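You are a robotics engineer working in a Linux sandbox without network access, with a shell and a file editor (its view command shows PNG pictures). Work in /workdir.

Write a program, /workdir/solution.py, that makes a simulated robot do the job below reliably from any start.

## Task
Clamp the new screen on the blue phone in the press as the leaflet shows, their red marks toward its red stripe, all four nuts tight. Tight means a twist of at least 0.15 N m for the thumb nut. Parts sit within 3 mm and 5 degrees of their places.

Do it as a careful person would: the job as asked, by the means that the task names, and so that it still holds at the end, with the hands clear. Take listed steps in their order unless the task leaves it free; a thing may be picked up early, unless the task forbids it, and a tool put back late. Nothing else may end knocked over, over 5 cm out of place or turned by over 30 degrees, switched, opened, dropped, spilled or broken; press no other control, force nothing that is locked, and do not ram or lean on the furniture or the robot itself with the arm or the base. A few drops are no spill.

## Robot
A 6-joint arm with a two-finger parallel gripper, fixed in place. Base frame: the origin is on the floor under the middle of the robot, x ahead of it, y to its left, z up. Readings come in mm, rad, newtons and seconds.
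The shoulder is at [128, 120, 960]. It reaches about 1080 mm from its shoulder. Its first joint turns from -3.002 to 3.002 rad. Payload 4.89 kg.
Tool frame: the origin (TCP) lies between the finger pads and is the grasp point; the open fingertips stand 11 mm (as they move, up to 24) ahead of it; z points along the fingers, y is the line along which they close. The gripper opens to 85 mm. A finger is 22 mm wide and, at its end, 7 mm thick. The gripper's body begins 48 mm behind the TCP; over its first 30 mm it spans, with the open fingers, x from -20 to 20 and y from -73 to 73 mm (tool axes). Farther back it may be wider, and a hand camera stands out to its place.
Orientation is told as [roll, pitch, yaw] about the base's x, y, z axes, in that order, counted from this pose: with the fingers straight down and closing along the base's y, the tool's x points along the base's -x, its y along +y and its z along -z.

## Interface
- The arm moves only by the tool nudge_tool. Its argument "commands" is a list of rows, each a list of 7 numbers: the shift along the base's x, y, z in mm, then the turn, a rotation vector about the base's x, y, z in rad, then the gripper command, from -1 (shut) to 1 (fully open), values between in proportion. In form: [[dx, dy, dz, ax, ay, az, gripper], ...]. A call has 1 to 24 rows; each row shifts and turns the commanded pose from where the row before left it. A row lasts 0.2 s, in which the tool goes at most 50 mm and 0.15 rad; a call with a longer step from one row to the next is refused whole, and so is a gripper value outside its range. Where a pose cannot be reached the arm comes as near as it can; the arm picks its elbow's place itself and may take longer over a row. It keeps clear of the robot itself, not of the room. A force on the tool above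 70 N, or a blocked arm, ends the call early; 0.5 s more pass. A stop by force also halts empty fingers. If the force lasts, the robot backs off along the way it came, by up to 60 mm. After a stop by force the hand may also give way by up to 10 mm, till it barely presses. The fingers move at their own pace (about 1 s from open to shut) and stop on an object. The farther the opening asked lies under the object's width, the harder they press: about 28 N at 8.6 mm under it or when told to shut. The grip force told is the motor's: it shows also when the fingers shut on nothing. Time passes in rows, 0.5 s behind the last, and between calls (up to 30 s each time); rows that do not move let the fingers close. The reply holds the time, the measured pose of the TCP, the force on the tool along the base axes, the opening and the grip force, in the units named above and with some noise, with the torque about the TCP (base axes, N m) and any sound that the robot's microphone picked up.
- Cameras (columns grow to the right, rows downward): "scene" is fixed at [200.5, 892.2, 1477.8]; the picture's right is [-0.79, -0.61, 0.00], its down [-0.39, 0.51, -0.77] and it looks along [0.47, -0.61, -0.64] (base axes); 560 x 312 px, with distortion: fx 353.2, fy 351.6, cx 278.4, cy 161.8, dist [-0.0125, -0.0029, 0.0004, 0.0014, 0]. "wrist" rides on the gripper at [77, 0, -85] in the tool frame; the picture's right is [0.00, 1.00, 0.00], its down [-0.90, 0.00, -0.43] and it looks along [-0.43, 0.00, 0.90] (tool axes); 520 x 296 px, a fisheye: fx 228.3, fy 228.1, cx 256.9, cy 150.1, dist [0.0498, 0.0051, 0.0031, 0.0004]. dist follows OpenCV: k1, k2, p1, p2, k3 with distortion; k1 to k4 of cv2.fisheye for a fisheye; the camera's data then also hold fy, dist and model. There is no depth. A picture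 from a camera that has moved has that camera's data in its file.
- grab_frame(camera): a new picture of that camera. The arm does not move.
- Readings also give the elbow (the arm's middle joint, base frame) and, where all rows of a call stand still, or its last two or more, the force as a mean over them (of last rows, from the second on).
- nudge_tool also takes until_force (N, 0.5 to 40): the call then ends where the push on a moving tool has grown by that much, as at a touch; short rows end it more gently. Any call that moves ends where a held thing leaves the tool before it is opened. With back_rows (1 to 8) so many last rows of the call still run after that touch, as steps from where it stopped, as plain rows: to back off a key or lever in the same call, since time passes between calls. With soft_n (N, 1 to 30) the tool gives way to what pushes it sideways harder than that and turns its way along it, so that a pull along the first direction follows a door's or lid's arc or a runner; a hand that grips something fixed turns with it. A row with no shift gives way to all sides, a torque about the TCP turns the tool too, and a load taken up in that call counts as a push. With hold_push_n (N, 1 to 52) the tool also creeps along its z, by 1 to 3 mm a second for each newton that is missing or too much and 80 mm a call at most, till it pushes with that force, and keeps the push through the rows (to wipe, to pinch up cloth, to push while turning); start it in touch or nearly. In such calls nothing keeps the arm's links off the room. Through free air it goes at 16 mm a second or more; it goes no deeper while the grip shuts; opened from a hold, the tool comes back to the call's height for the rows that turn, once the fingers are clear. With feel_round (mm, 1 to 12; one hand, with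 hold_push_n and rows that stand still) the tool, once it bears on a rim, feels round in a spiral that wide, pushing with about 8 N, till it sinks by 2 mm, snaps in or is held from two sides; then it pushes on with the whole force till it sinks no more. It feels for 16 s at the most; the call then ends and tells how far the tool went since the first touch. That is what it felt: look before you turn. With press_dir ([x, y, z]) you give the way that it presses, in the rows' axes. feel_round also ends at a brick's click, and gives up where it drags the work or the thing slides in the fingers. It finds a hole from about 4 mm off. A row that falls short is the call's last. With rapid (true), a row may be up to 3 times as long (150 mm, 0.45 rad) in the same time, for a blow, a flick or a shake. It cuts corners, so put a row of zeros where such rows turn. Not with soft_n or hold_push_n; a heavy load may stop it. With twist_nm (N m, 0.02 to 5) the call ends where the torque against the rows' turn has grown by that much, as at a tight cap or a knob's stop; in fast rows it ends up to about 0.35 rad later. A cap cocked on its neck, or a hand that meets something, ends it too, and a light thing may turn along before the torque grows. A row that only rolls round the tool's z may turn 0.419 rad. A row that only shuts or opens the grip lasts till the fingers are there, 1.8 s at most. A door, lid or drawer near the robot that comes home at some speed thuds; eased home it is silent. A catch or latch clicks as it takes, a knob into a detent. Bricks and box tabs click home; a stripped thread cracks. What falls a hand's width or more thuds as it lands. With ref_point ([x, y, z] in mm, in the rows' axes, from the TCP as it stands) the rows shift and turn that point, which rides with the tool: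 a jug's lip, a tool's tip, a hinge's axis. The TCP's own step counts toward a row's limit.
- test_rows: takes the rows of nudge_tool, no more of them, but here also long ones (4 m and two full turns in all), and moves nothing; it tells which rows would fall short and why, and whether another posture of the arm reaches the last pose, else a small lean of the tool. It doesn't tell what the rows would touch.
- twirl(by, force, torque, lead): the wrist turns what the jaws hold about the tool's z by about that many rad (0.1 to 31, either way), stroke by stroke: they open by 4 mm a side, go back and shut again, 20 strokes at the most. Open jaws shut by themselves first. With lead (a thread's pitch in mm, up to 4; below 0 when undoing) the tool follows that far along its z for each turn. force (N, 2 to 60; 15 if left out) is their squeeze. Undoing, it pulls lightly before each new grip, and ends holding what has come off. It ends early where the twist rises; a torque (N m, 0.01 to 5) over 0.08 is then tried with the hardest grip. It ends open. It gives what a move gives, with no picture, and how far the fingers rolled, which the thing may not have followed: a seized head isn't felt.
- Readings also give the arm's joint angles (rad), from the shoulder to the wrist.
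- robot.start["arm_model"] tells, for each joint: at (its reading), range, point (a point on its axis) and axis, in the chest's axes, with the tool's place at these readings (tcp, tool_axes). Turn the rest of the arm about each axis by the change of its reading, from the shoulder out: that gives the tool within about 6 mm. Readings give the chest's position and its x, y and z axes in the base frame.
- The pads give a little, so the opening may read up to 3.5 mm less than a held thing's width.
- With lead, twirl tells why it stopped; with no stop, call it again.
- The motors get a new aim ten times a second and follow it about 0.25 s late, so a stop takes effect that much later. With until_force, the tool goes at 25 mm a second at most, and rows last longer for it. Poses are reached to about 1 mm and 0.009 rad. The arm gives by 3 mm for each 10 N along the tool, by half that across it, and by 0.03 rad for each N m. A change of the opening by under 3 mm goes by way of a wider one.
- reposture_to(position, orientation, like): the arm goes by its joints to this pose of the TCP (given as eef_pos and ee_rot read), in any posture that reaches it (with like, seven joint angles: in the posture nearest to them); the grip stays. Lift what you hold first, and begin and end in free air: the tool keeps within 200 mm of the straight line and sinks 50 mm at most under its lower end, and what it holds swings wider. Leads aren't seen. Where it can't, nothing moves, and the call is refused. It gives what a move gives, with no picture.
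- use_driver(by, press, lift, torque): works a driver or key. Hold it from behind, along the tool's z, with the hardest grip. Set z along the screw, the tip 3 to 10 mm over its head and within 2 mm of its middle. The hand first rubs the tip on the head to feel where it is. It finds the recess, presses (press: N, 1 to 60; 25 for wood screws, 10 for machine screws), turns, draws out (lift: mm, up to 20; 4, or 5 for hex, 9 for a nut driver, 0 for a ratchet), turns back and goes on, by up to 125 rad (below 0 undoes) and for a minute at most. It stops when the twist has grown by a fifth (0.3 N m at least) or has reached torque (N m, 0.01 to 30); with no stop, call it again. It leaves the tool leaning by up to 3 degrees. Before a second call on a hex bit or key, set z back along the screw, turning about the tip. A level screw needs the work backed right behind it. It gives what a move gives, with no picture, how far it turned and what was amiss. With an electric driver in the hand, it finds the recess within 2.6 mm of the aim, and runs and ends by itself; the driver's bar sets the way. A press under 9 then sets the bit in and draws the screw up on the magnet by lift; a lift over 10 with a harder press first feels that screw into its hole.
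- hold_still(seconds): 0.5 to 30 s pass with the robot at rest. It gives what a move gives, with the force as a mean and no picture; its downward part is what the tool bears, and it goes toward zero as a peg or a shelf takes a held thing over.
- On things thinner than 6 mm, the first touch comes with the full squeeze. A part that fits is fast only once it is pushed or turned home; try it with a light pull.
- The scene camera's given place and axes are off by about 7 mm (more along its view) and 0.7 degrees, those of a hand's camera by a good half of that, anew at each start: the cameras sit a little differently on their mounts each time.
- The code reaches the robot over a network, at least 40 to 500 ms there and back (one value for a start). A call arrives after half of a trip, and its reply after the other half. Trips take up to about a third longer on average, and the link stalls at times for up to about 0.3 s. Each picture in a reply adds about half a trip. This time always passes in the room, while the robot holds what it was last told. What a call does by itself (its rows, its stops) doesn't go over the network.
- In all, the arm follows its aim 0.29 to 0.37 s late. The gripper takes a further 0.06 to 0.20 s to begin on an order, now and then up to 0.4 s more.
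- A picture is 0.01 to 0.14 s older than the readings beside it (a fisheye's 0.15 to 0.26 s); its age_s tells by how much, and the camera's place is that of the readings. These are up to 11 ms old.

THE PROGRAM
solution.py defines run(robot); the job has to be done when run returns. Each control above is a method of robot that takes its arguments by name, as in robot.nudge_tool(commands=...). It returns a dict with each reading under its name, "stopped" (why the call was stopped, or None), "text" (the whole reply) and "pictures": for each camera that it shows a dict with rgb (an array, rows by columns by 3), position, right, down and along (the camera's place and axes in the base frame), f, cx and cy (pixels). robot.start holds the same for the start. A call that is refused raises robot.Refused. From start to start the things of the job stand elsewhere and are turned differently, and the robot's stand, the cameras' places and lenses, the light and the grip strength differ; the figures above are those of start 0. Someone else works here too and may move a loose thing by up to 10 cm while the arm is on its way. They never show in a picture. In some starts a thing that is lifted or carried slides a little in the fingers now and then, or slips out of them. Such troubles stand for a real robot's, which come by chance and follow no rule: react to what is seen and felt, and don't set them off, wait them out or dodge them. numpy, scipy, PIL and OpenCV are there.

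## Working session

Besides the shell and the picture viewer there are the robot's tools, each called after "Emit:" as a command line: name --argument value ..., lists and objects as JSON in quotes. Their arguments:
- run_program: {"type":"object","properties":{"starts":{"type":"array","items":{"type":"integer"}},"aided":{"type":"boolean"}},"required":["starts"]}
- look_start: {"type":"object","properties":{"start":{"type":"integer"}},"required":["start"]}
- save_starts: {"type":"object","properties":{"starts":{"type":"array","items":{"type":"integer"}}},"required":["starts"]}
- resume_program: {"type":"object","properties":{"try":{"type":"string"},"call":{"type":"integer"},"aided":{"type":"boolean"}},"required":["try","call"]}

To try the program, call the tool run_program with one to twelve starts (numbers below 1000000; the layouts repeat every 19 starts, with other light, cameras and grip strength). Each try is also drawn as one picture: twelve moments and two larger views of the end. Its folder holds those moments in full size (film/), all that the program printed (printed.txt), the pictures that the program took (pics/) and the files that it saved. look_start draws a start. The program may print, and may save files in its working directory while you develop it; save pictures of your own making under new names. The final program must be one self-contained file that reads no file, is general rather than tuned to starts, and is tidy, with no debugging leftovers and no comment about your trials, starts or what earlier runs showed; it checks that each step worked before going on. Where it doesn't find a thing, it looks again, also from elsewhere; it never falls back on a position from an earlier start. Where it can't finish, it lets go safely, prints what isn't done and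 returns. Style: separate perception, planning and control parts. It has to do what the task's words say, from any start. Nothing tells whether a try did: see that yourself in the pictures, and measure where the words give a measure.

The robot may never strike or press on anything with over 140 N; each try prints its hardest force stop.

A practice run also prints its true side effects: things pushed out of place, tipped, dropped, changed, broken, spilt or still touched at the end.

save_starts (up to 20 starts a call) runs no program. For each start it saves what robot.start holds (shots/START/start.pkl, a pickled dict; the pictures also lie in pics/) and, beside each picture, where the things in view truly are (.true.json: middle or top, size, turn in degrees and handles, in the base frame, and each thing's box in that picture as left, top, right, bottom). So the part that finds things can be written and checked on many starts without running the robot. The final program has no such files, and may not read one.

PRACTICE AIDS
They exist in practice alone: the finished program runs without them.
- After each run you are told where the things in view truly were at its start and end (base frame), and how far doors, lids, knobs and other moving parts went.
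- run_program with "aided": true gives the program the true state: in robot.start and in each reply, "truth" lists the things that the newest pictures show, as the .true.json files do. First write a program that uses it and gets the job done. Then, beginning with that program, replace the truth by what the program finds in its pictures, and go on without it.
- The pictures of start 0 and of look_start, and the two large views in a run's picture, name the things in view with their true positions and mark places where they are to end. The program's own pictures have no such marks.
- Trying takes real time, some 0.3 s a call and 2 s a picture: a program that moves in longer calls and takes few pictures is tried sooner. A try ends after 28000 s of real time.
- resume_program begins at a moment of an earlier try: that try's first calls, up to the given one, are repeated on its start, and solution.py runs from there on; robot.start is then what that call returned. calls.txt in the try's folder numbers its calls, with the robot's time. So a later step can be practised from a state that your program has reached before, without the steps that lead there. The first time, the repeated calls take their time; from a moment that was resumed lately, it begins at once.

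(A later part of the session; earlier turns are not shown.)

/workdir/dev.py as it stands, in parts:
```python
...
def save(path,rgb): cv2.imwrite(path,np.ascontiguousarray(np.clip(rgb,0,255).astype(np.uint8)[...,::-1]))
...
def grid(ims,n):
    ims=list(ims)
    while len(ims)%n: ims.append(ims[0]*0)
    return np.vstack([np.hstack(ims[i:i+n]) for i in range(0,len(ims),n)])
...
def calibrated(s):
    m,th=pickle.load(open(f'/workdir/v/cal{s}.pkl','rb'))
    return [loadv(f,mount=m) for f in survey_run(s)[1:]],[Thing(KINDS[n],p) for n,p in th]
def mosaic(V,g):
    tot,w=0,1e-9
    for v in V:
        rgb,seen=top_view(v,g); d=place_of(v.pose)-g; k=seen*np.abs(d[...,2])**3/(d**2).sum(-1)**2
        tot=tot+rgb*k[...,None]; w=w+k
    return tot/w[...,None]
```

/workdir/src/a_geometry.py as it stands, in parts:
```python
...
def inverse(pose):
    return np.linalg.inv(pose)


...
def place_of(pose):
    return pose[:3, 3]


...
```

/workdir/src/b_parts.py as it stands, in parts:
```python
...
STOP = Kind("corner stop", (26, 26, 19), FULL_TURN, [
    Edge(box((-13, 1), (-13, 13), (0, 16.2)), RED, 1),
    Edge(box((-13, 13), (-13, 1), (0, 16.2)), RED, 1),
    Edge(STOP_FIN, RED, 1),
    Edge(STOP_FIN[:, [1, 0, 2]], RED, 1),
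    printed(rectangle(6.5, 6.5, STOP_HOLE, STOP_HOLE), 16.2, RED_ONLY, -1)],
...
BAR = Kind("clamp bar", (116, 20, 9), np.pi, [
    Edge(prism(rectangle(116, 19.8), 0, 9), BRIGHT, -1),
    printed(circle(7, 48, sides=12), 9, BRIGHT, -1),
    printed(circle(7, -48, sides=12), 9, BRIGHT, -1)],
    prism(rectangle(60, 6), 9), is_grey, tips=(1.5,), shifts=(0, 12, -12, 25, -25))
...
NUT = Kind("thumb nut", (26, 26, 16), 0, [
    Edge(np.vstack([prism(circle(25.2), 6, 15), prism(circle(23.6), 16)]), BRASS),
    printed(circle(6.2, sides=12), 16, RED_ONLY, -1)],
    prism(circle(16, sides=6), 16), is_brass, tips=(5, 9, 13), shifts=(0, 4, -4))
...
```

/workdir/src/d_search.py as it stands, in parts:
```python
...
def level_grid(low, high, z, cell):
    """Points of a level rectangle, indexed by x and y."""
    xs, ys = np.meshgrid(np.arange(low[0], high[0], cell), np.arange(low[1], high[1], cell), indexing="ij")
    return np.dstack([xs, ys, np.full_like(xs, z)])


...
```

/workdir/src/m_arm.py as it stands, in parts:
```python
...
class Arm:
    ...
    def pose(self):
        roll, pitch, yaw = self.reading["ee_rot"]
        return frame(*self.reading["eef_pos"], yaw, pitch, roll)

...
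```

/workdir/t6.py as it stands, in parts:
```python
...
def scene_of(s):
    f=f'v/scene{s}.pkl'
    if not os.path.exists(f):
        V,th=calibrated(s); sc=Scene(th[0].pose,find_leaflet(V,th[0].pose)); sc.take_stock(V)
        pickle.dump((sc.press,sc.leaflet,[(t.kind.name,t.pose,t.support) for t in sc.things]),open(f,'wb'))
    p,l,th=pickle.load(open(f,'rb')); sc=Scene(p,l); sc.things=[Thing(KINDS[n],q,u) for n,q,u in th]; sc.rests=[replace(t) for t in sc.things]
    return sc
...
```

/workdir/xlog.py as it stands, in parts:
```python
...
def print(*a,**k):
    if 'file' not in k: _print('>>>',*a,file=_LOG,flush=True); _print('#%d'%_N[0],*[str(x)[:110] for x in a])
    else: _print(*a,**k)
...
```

View /workdir/v/a.png

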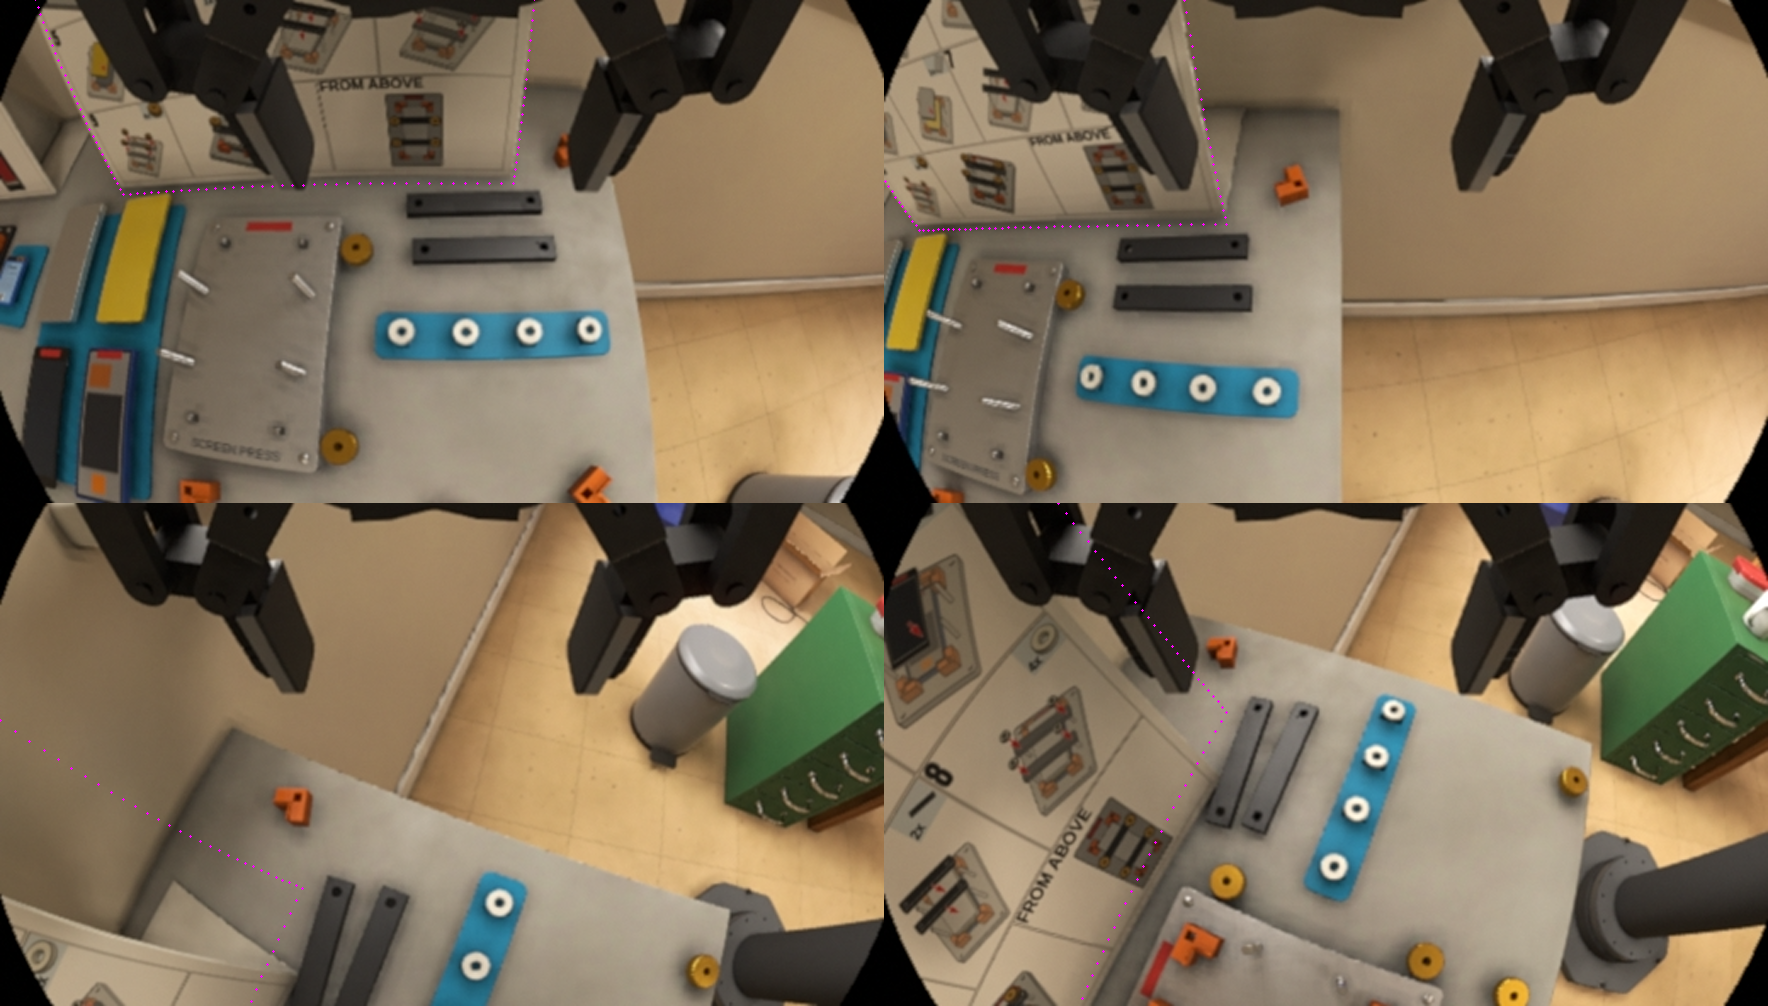

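View /workdir/runs/013_start40/film.png

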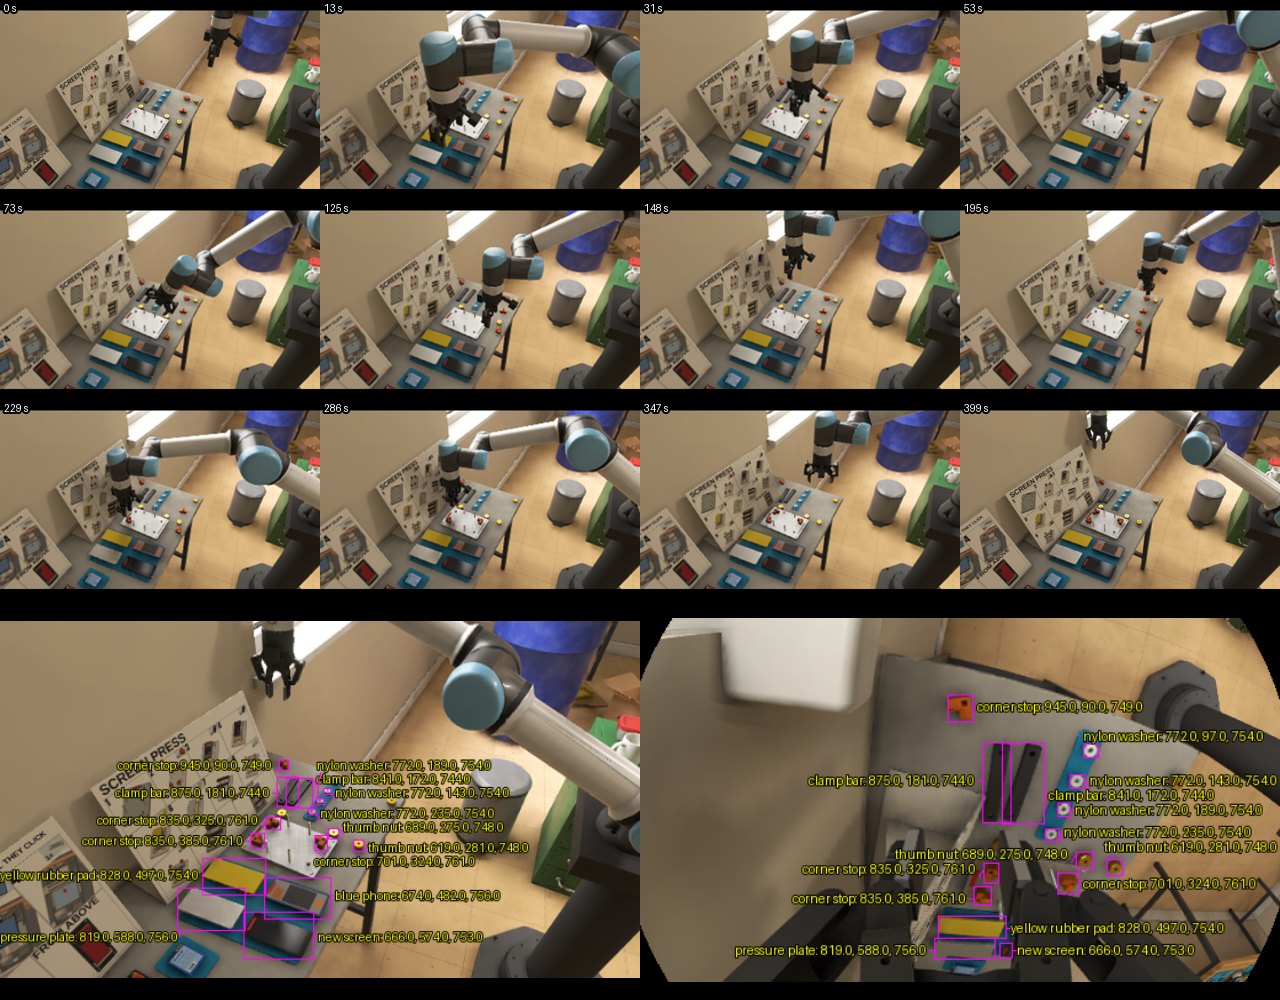

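```bash
cd /workdir && export OMP_NUM_THREADS=1 OPENBLAS_NUM_THREADS=1; python3 - <<'E'
from t6 import *
ims=[]
for s in range(19,38):
    V,th=calibrated(s); p=place_of(th[0].pose); sc=scene_of(s)
    g=level_grid(p[:2]+[-260,-420],p[:2]+[330,420],740,2.5)
    im=np.clip(mosaic(V,g)*1.3,0,255).astype(np.uint8)[::-1,::-1].copy()
    for x in (141,250): 
        r=int((330-x)/2.5); im[r,::6]=(255,0,255)
    cv2.putText(im,'%d %d,%d'%(s%19,p[0],p[1]),(2,12),0,.45,(255,255,0),1)
    ims.append(im)
    far=[(t.kind.name.split()[-1],*place_of(inverse(sc.press)@t.pose)[:2].round().astype(int).tolist()) for t in sc.things if t.kind in (STOP,NUT,BAR) and t.pose[0,3]-p[0]>90]
    print(s%19,p[:2].round(),far)
save('v/a.png',grid(ims,5))
E
```

```text
0 [719. 405.] [('stop', 160, -258), ('bar', 113, -160)]
1 [769. 355.] [('bar', 114, -170), ('bar', 116, -261)]
2 [767. 355.] [('stop', 177, -266), ('bar', 117, -176)]
3 [718. 355.] [('bar', 114, -153)]
4 [769. 255.] [('bar', 95, -137), ('bar', 157, -258)]
5 [668. 456.] [('bar', 114, -170)]
6 [767. 404.] [('bar', 114, -171), ('nut', 107, -80)]
7 [667. 304.] [('stop', 149, -268), ('bar', 114, -170)]
8 [819. 304.] [('bar', 114, -150), ('nut', 113, 53)]
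9 [768. 404.] [('bar', 114, -161)]
10 [718. 305.] [('bar', 112, -177)]
11 [768. 305.] [('bar', 112, -180)]
12 [718. 304.] [('bar', 159, -265), ('nut', 115, 36)]
13 [767. 306.] [('bar', 116, -155), ('nut', 176, -248), ('nut', 122, -264)]
14 [818. 304.] [('stop', 112, -11), ('bar', 116, -124), ('nut', 107, -292)]
15 [668. 405.] [('bar', 114, -170), ('nut', 99, -291)]
16 [767. 356.] [('bar', 110, -112)]
17 [768. 256.] [('stop', 209, -265), ('bar', 107, -170)]
18 [818. 355.] [('stop', 138, -272), ('bar', 114, -170)]Traceback (most recent call last):
  File "<stdin>", line 13, in <module>
  File "/workdir/dev.py", line 31, in grid
    return np.vstack([np.hstack(ims[i:i+n]) for i in range(0,len(ims),n)])
                      ~~~~~~~~~^^^^^^^^^^^^
    return _nx.concatenate(arrs, 1, dtype=dtype, casting=casting)
           ~~~~~~~~~~~~~~~^^^^^^^^^^^^^^^^^^^^^^^^^^^^^^^^^^^^^^^
ValueError: all the input array dimensions except for the concatenation axis must match exactly, but along dimension 0, the array at index 0 has size 237 and the array at index 1 has size 236
```

View /workdir/v/a.png

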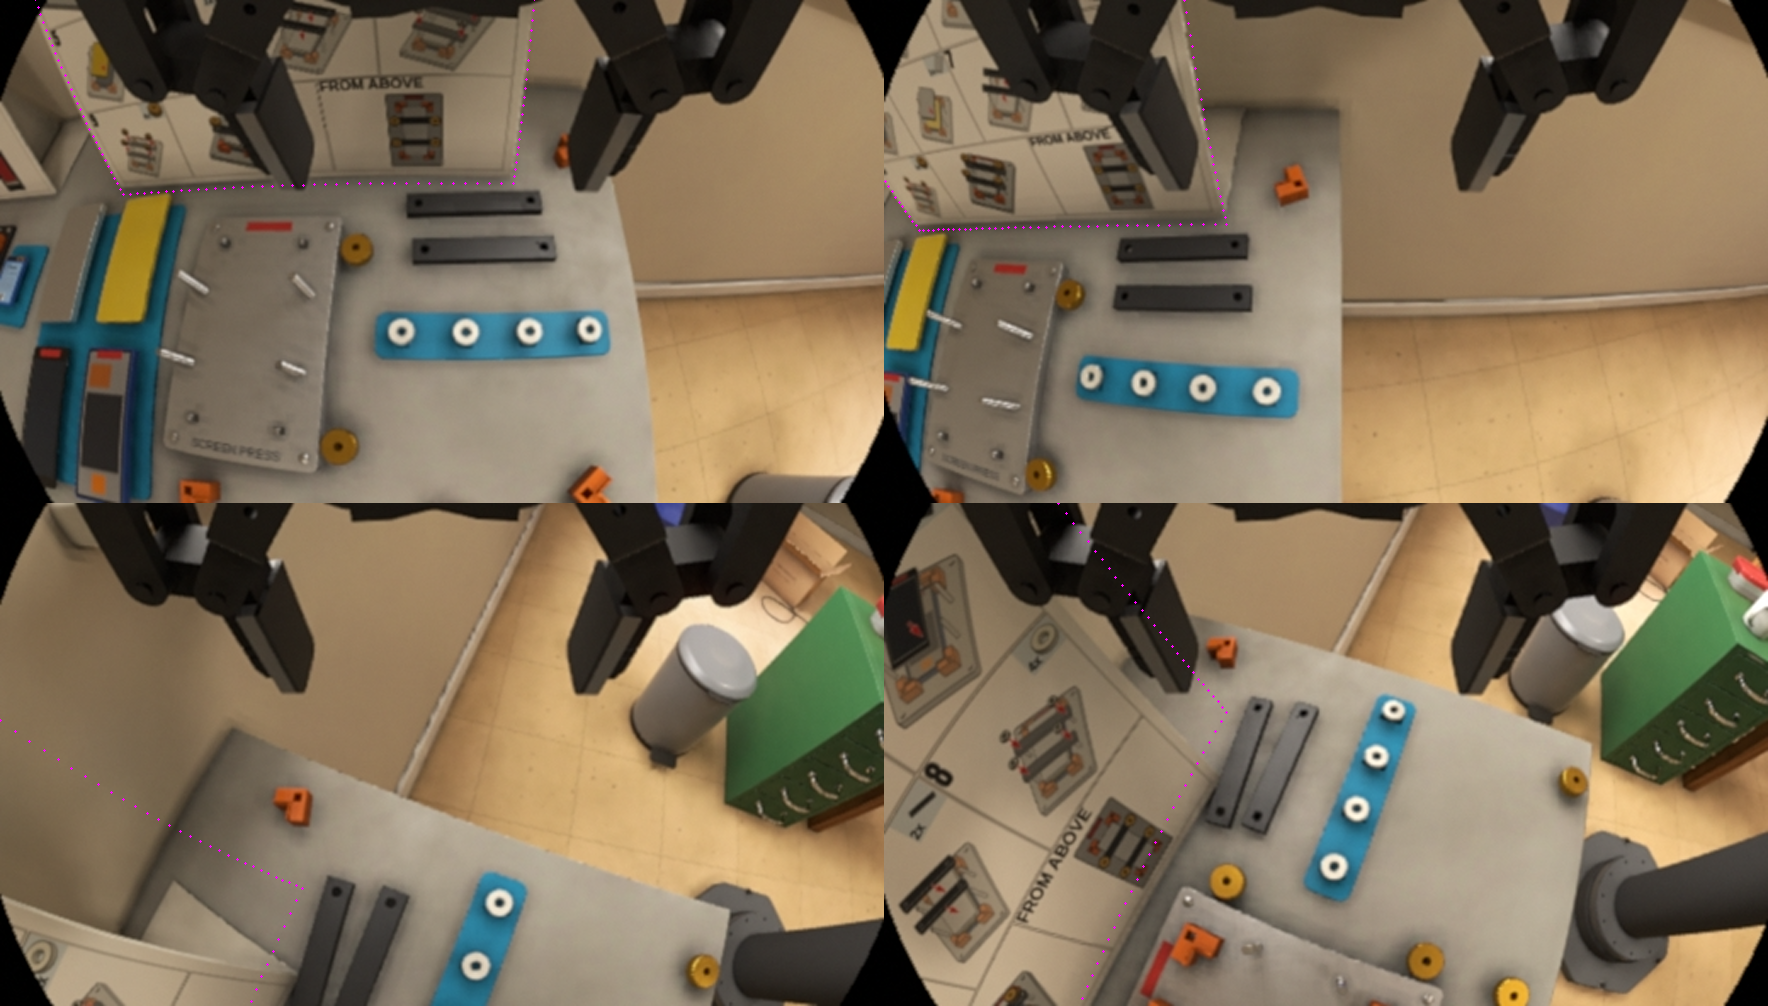

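```bash
cd /workdir && export OMP_NUM_THREADS=1 OPENBLAS_NUM_THREADS=1; python3 - <<'E'
from t6 import *
ims=[]
for s in range(19,38):
    V,th=calibrated(s); p=place_of(th[0].pose)
    g=level_grid((-260,-420),(330,420),740,2.5)+[p[0],p[1],0]
    im=np.clip(mosaic(V,g)*1.3,0,255).astype(np.uint8)[::-1,::-1].copy()
    for x in (141,250): 
        r=int((330-x)/2.5); im[r,::6]=(255,0,255)
    cv2.putText(im,'%d %d,%d'%(s%19,p[0],p[1]),(2,12),0,.45,(255,255,0),1)
    ims.append(im)
save('v/b.png',grid(ims,5))
E
```

```text
(no output)
```

View /workdir/v/b.png

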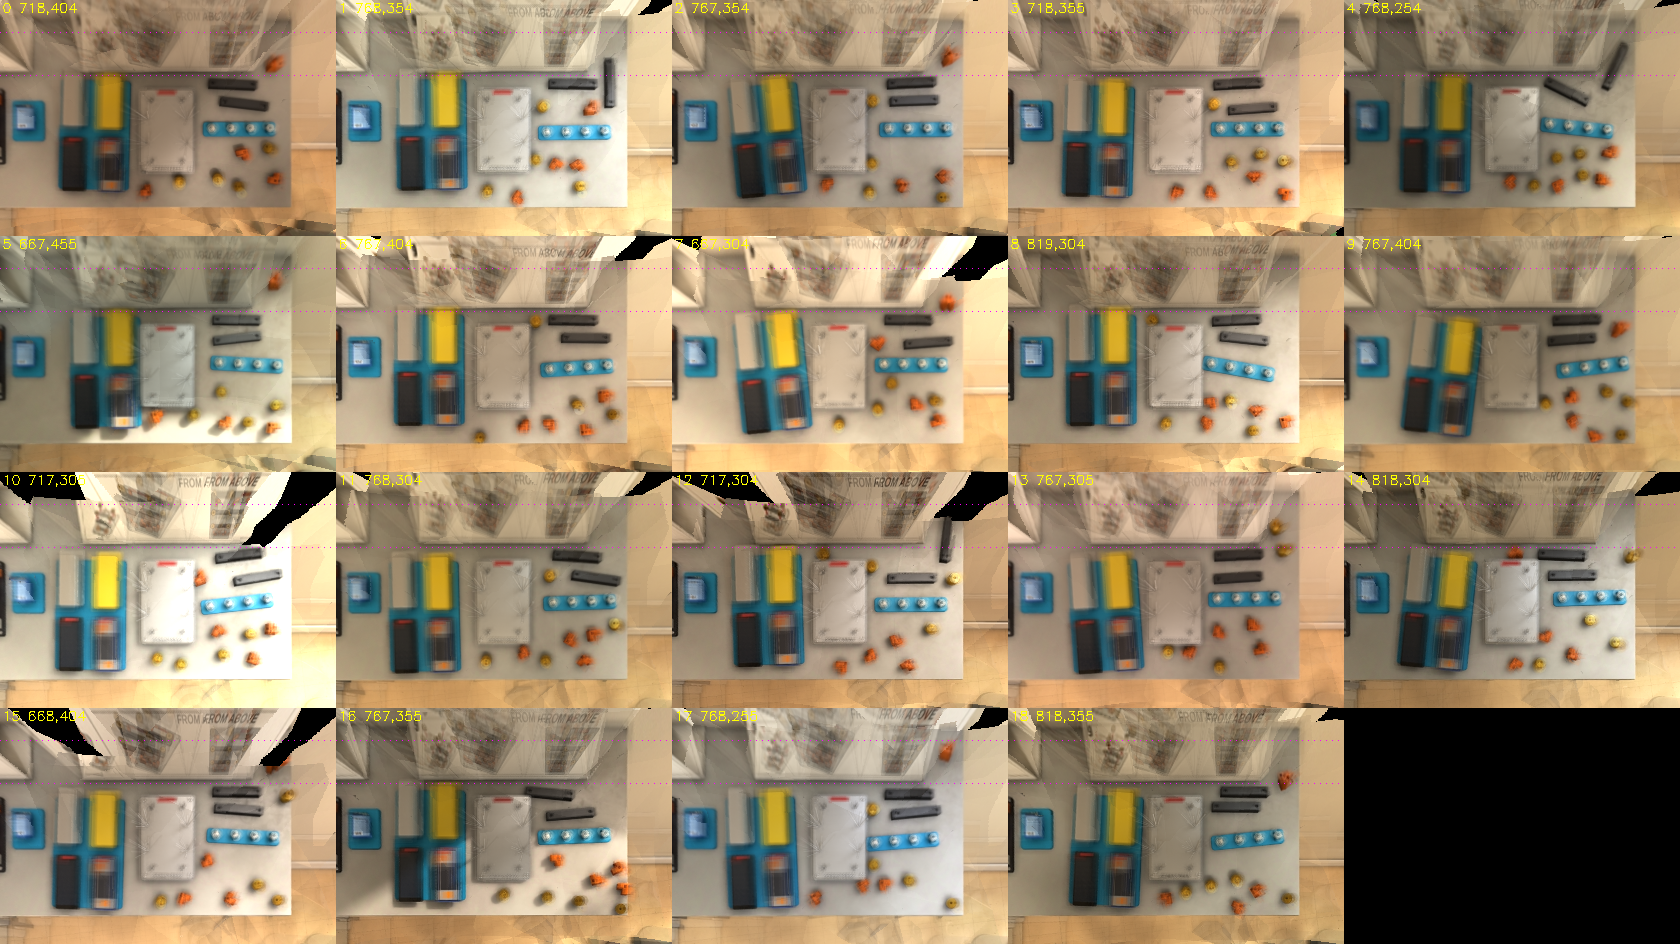

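```bash
cd /workdir && ls && wc -l src/*.py && cat src/a_geometry.py src/b_parts.py
```

```text
__pycache__
cal0.py
cal1.py
dev.py
devlib.py
geo.py
lg.sh
m1.py
m2.py
m3.py
m4.py
m5.py
mk.sh
mount0.npy
o1.txt
o2.txt
pics
runs
shots
solution.py
src
start0
t1.py
t2.py
t3.py
t4.py
t4s.py
t5.py
t6.py
t7.py
v
x0.npy
x1.py
x2.py
x3.py
x4.py
x5.py
xarm.py
xlib.py
xlog.py
  210 src/a_geometry.py
   78 src/b_parts.py
  226 src/c_view.py
  206 src/d_search.py
   70 src/e_scene.py
  263 src/g_plan.py
   92 src/m_arm.py
  269 src/p_job.py
 1414 total
"""Clamp the new screen on the blue phone in the screen press, as the leaflet shows.

Leaflet order: four corner stops, phone, screen, rubber pad, pressure plate,
two clamp bars, four washers, four thumb nuts.

Lengths are in mm and angles in rad. A pose is a 4x4 matrix in the base frame. A part's
frame has its origin in the middle of its underside. The hand frame has its origin at the
TCP, y along the closing line, z up the fingers and the camera on its -x side.
"""
import itertools
from dataclasses import dataclass, replace
from functools import lru_cache

import cv2
import numpy as np
from scipy.fft import fft2, ifft2
from scipy.ndimage import gaussian_filter1d
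from scipy.optimize import linear_sum_assignment
from scipy.spatial.transform import Rotation

# ======================================================================================
# Geometry of the hand and of the parts
# ======================================================================================


def frame(x=0.0, y=0.0, z=0.0, yaw=0.0, pitch=0.0, roll=0.0):
    pose = np.eye(4)
    pose[:3, :3] = Rotation.from_euler("xyz", [roll, pitch, yaw]).as_matrix()
    pose[:3, 3] = x, y, z
    return pose


def twist(vector):
    """Pose from a shift and a rotation vector."""
    pose = np.eye(4)
    pose[:3, :3] = Rotation.from_rotvec(vector[3:]).as_matrix()
    pose[:3, 3] = vector[:3]
    return pose


def inverse(pose):
    return np.linalg.inv(pose)


def transform(pose, points):
    return np.asarray(points, float) @ pose[:3, :3].T + pose[:3, 3]


def raised(pose, height):
    return frame(z=height) @ pose


def at_height(pose, z):
    return raised(pose, z - pose[2, 3])


def at_place(pose, place):
    return frame(*(place - pose[:3, 3])) @ pose


def place_of(pose):
    return pose[:3, 3]


def yaw_of(pose):
    return np.arctan2(pose[1, 0], pose[0, 0])


def tilt_of(pose):
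    return np.arccos(np.clip(pose[2, 2], -1, 1))


def turn_between(start, end):
    """Rotation vector, in base axes, that takes one pose's axes to the other's."""
    return Rotation.from_matrix(end[:3, :3] @ start[:3, :3].T).as_rotvec()


def apart(one, other):
    """Horizontal distance between two poses."""
    return np.linalg.norm(one[:2, 3] - other[:2, 3])


def wrap(angle, period=2 * np.pi):
    return (angle + period / 2) % period - period / 2


def rectangle(length, width, x=0.0, y=0.0, corner=0.0):
    """Outline of a rectangle, with rounded corners if a radius is given."""
    points = []
    for quarter, (sx, sy) in enumerate([(1, 1), (-1, 1), (-1, -1), (1, -1)]):
        for angle in (quarter + np.linspace(0, 1, 4 if corner else 1)) * np.pi / 2:
            points.append([x + sx * (length / 2 - corner) + corner * np.cos(angle),
                           y + sy * (width / 2 - corner) + corner * np.sin(angle)])
    return np.array(points)


def circle(diameter, x=0.0, y=0.0, sides=24):
    angles = np.arange(sides) * 2 * np.pi / sides
    return np.c_[x + diameter / 2 * np.cos(angles), y + diameter / 2 * np.sin(angles)]


def prism(outline, *heights):
    """Corners of an outline repeated at the given heights."""
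    return np.vstack([np.c_[outline, np.full(len(outline), float(z))] for z in heights])


def box(xs, ys, zs):
    return np.array(list(itertools.product(xs, ys, zs)), float)


def fill_in(corners, spacing):
    """Points on all the lines between a convex piece's corners."""
    return np.vstack([np.linspace(one, other, int(np.linalg.norm(other - one) / spacing) + 2)
                      for one, other in itertools.combinations(corners, 2)])


def fingertip(gap):
    """How far the fingertips stand ahead of the TCP; they swing on 55 mm links."""
    return 24.1 - 55 + np.sqrt(55 ** 2 - ((gap - 14) / 2) ** 2)


def finger_solids(gap):
    """Convex pieces of both fingers in the hand frame: pad, knuckle and links."""
    end, half = -fingertip(gap), gap / 2
    knee = (63 + 0.1 * gap, 62 + 0.28 * gap)
    links = [(half + 2, end + 38), (half + 32, end + 44), knee, (35, 90), (13, 75), (13, 60)]
    one = [box((-11, 11), (half, half + 7), (end, end + 38)),
           box((-8, 8), (half + 7, half + 14), (end + 12, end + 38)),
           np.array([(x, y, z) for x in (-19, 19) for y, z in links], float)]
    return one + [solid * [1, -1, 1] for solid in one]


OPEN = 85.0
PALM = box((-32, 32), (-38, 38), (62, 75))
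UPPER_HAND = [box((-115, -40), (-25, 25), (70, 125)), box((35, 62), (-20, 20), (80, 130)),
              prism(circle(84, sides=8), 75, 200)]


@dataclass
class Edge:
    """A convex piece whose outline shows in pictures, and the colour change to look for there.

    With a sign, the first mix of red, green and blue is higher (+1) or lower (-1) inside the
    outline. With sign 0 any change in the mixes counts.
    """
    corners: np.ndarray
    mixes: tuple
    sign: int = 0
    solid: bool = True


def printed(outline, z, mixes, sign):
    """A flat mark or the mouth of a hole."""
    return Edge(prism(outline, z), mixes, sign, solid=False)


@dataclass(eq=False)
class Kind:
    """A kind of part, which looks the same after a turn by its period (0 if it is round).

    The colour test holds at the patch's points. The fingers close across the part's width,
    with their tips at one of the given heights over its underside.
    """
    name: str
    size: tuple
    period: float
    edges: list
    patch: np.ndarray
    colour_test: object
    tips: tuple = ()
    shifts: tuple = (0,)


@dataclass(eq=False)
class Seat:
    """Where a part belongs in the press's frame, and how far above that it meets its guides and comes to rest."""
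    kind: Kind
    pose: np.ndarray
    entry: float
    rest: float = 0.0


def is_orange(rgb):
    red, green, blue = np.moveaxis(rgb, -1, 0)
    return (red > 1.3 * green) & (red > 1.8 * blue)


def is_yellow(rgb):
    red, green, blue = np.moveaxis(rgb, -1, 0)
    return (green - blue > 0.35 * green + 10) & (green > 0.68 * red) & (red > 0.85 * green)


def is_brass(rgb):
    red, green, blue = np.moveaxis(rgb, -1, 0)
    return (blue < 0.7 * green) & (green > 0.54 * red) & (red > 0.85 * green)


def is_teal(rgb):
    red, green, blue = np.moveaxis(rgb, -1, 0)
    return (green - red > 0.2 * green + 5) & (blue - red > 0.2 * blue + 5)


def is_blue(rgb):
    return rgb[..., 2] > 1.1 * rgb[..., 0]


def is_grey(rgb):
    return rgb.min(-1) > 0.55 * rgb.max(-1)


RED = ((1, -0.5, -0.5),)
BRIGHT = ((0.4, 0.4, 0.2),)
RED_ONLY = ((1, 0, 0),)
YELLOW = ((0.5, 0.5, -1),)
BRASS = ((0.5, 0.5, -1), (0.12, 0.12, 0.12))
ANY_COLOUR = ((0.6, 0, 0), (0, 0.6, 0), (0, 0, 0.6))

FULL_TURN = 2 * np.pi
SLAB = rectangle(130, 58, corner=4)
SLAB_PATCH = rectangle(60, 20)
SLAB_SHIFTS = (0, 6, -6, 12, -12, -25)
RED_MARK = rectangle(7.5, 32, 59)
STOP_HOLE = -6.0
STOP_FIN = np.array([(x, y, z) for y in (-0.5, 13) for x, z in ((1, 16), (-1, 16), (-0.3, 18.6), (-2, 18.6))])

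# A corner stop's hole is in its (-x, -y) corner and its notch opens toward (+x, +y).
STOP = Kind("corner stop", (26, 26, 19), FULL_TURN, [
    Edge(box((-13, 1), (-13, 13), (0, 16.2)), RED, 1),
    Edge(box((-13, 13), (-13, 1), (0, 16.2)), RED, 1),
    Edge(STOP_FIN, RED, 1),
    Edge(STOP_FIN[:, [1, 0, 2]], RED, 1),
    printed(rectangle(6.5, 6.5, STOP_HOLE, STOP_HOLE), 16.2, RED_ONLY, -1)],
    prism([(-8, 6), (6, -8), (-5, 4), (4, -5)], 16), is_orange, tips=(3, 8, 13), shifts=(0, 4, -4))
# The phone and the screen have their red marks toward +x.
PHONE = Kind("blue phone", (130, 58, 8), FULL_TURN, [
    printed(RED_MARK, 8, RED, 1),
    printed(rectangle(122, 50), 8, BRIGHT, 1),
    printed(rectangle(63, 45, -6.4), 8, BRIGHT, -1),
    printed(rectangle(15.4, 16.2, -49.3), 8, RED, 1),
    printed(rectangle(20, 27, 40.1, 8), 8, RED, 1)],
    box((-30, 0, 30), (-27.3, 27.3), (8,)), is_blue, tips=(1.5,), shifts=SLAB_SHIFTS)
SCREEN = Kind("new screen", (130, 58, 2), FULL_TURN, [
    printed(RED_MARK, 2, RED, 1),
    Edge(prism(SLAB, 0, 2), ANY_COLOUR)],
    prism(SLAB_PATCH, 2), is_grey, tips=(-3.5, 0), shifts=SLAB_SHIFTS)
PAD = Kind("rubber pad", (130, 58, 5), np.pi, [Edge(prism(SLAB, 0, 5), YELLOW, 1)],
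           prism(SLAB_PATCH, 5), is_yellow, tips=(0,), shifts=SLAB_SHIFTS)
PLATE = Kind("pressure plate", (130, 58, 8), np.pi, [Edge(prism(SLAB, 0, 8), ANY_COLOUR)],
             prism(SLAB_PATCH, 8), is_grey, tips=(0,), shifts=SLAB_SHIFTS)
BAR = Kind("clamp bar", (116, 20, 9), np.pi, [
    Edge(prism(rectangle(116, 19.8), 0, 9), BRIGHT, -1),
    printed(circle(7, 48, sides=12), 9, BRIGHT, -1),
    printed(circle(7, -48, sides=12), 9, BRIGHT, -1)],
    prism(rectangle(60, 6), 9), is_grey, tips=(1.5,), shifts=(0, 12, -12, 25, -25))
WASHER = Kind("washer", (18, 18, 4), 0, [
    Edge(prism(circle(18), 0.6, 3.8), RED_ONLY, 1),
    printed(circle(6.7, sides=12), 3.8, RED_ONLY, -1)],
    prism(circle(12.5, sides=6), 4), is_grey, tips=(-1.5, 0))
NUT = Kind("thumb nut", (26, 26, 16), 0, [
    Edge(np.vstack([prism(circle(25.2), 6, 15), prism(circle(23.6), 16)]), BRASS),
    printed(circle(6.2, sides=12), 16, RED_ONLY, -1)],
    prism(circle(16, sides=6), 16), is_brass, tips=(5, 9, 13), shifts=(0, 4, -4))

# The press's frame lies in the middle of its top face, with x toward the red stripe.
PRESS = Kind("press", (200, 130, 12), FULL_TURN, [
    printed(rectangle(9, 44, 90.5), 0, RED, 1),
    Edge(prism(rectangle(199.8, 129.7, corner=6), -0.2), BRIGHT)],
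    prism(rectangle(3, 30, 90.5), 0), is_orange)
PEGS = [frame(-72.4, -36.4), frame(72.4, -36.4, 0, np.pi / 2),
        frame(72.4, 36.4, 0, np.pi), frame(-72.4, 36.4, 0, -np.pi / 2)]
PEG_SIZE = (6, 6, 10)
STUDS = [(30, 48), (-30, -48), (30, -48), (-30, 48)]
STUD_SIZE = (6, 6, 42)
THREAD_PITCH = 1.0

# The leaflet's frame lies in the middle of its foot, with x toward its back.
LEAFLET_SIZE = (420.0, 297.0)
LEAFLET_LEAN = np.radians(20)

STEPS = [
    [Seat(STOP, peg @ frame(-STOP_HOLE, -STOP_HOLE), 10) for peg in PEGS],
    [Seat(PHONE, frame(), 19)],
    [Seat(SCREEN, frame(z=8), 11)],
    [Seat(PAD, frame(z=10), 9)],
    [Seat(PLATE, frame(z=15), 4)],
    [Seat(BAR, frame(x, 0, 23, np.pi / 2), 19) for x in (30, -30)],
    [Seat(WASHER, frame(x, y, 32), 10) for x, y in STUDS],
    [Seat(NUT, frame(x, y, 36), 6, rest=4.5) for x, y in STUDS]]
```

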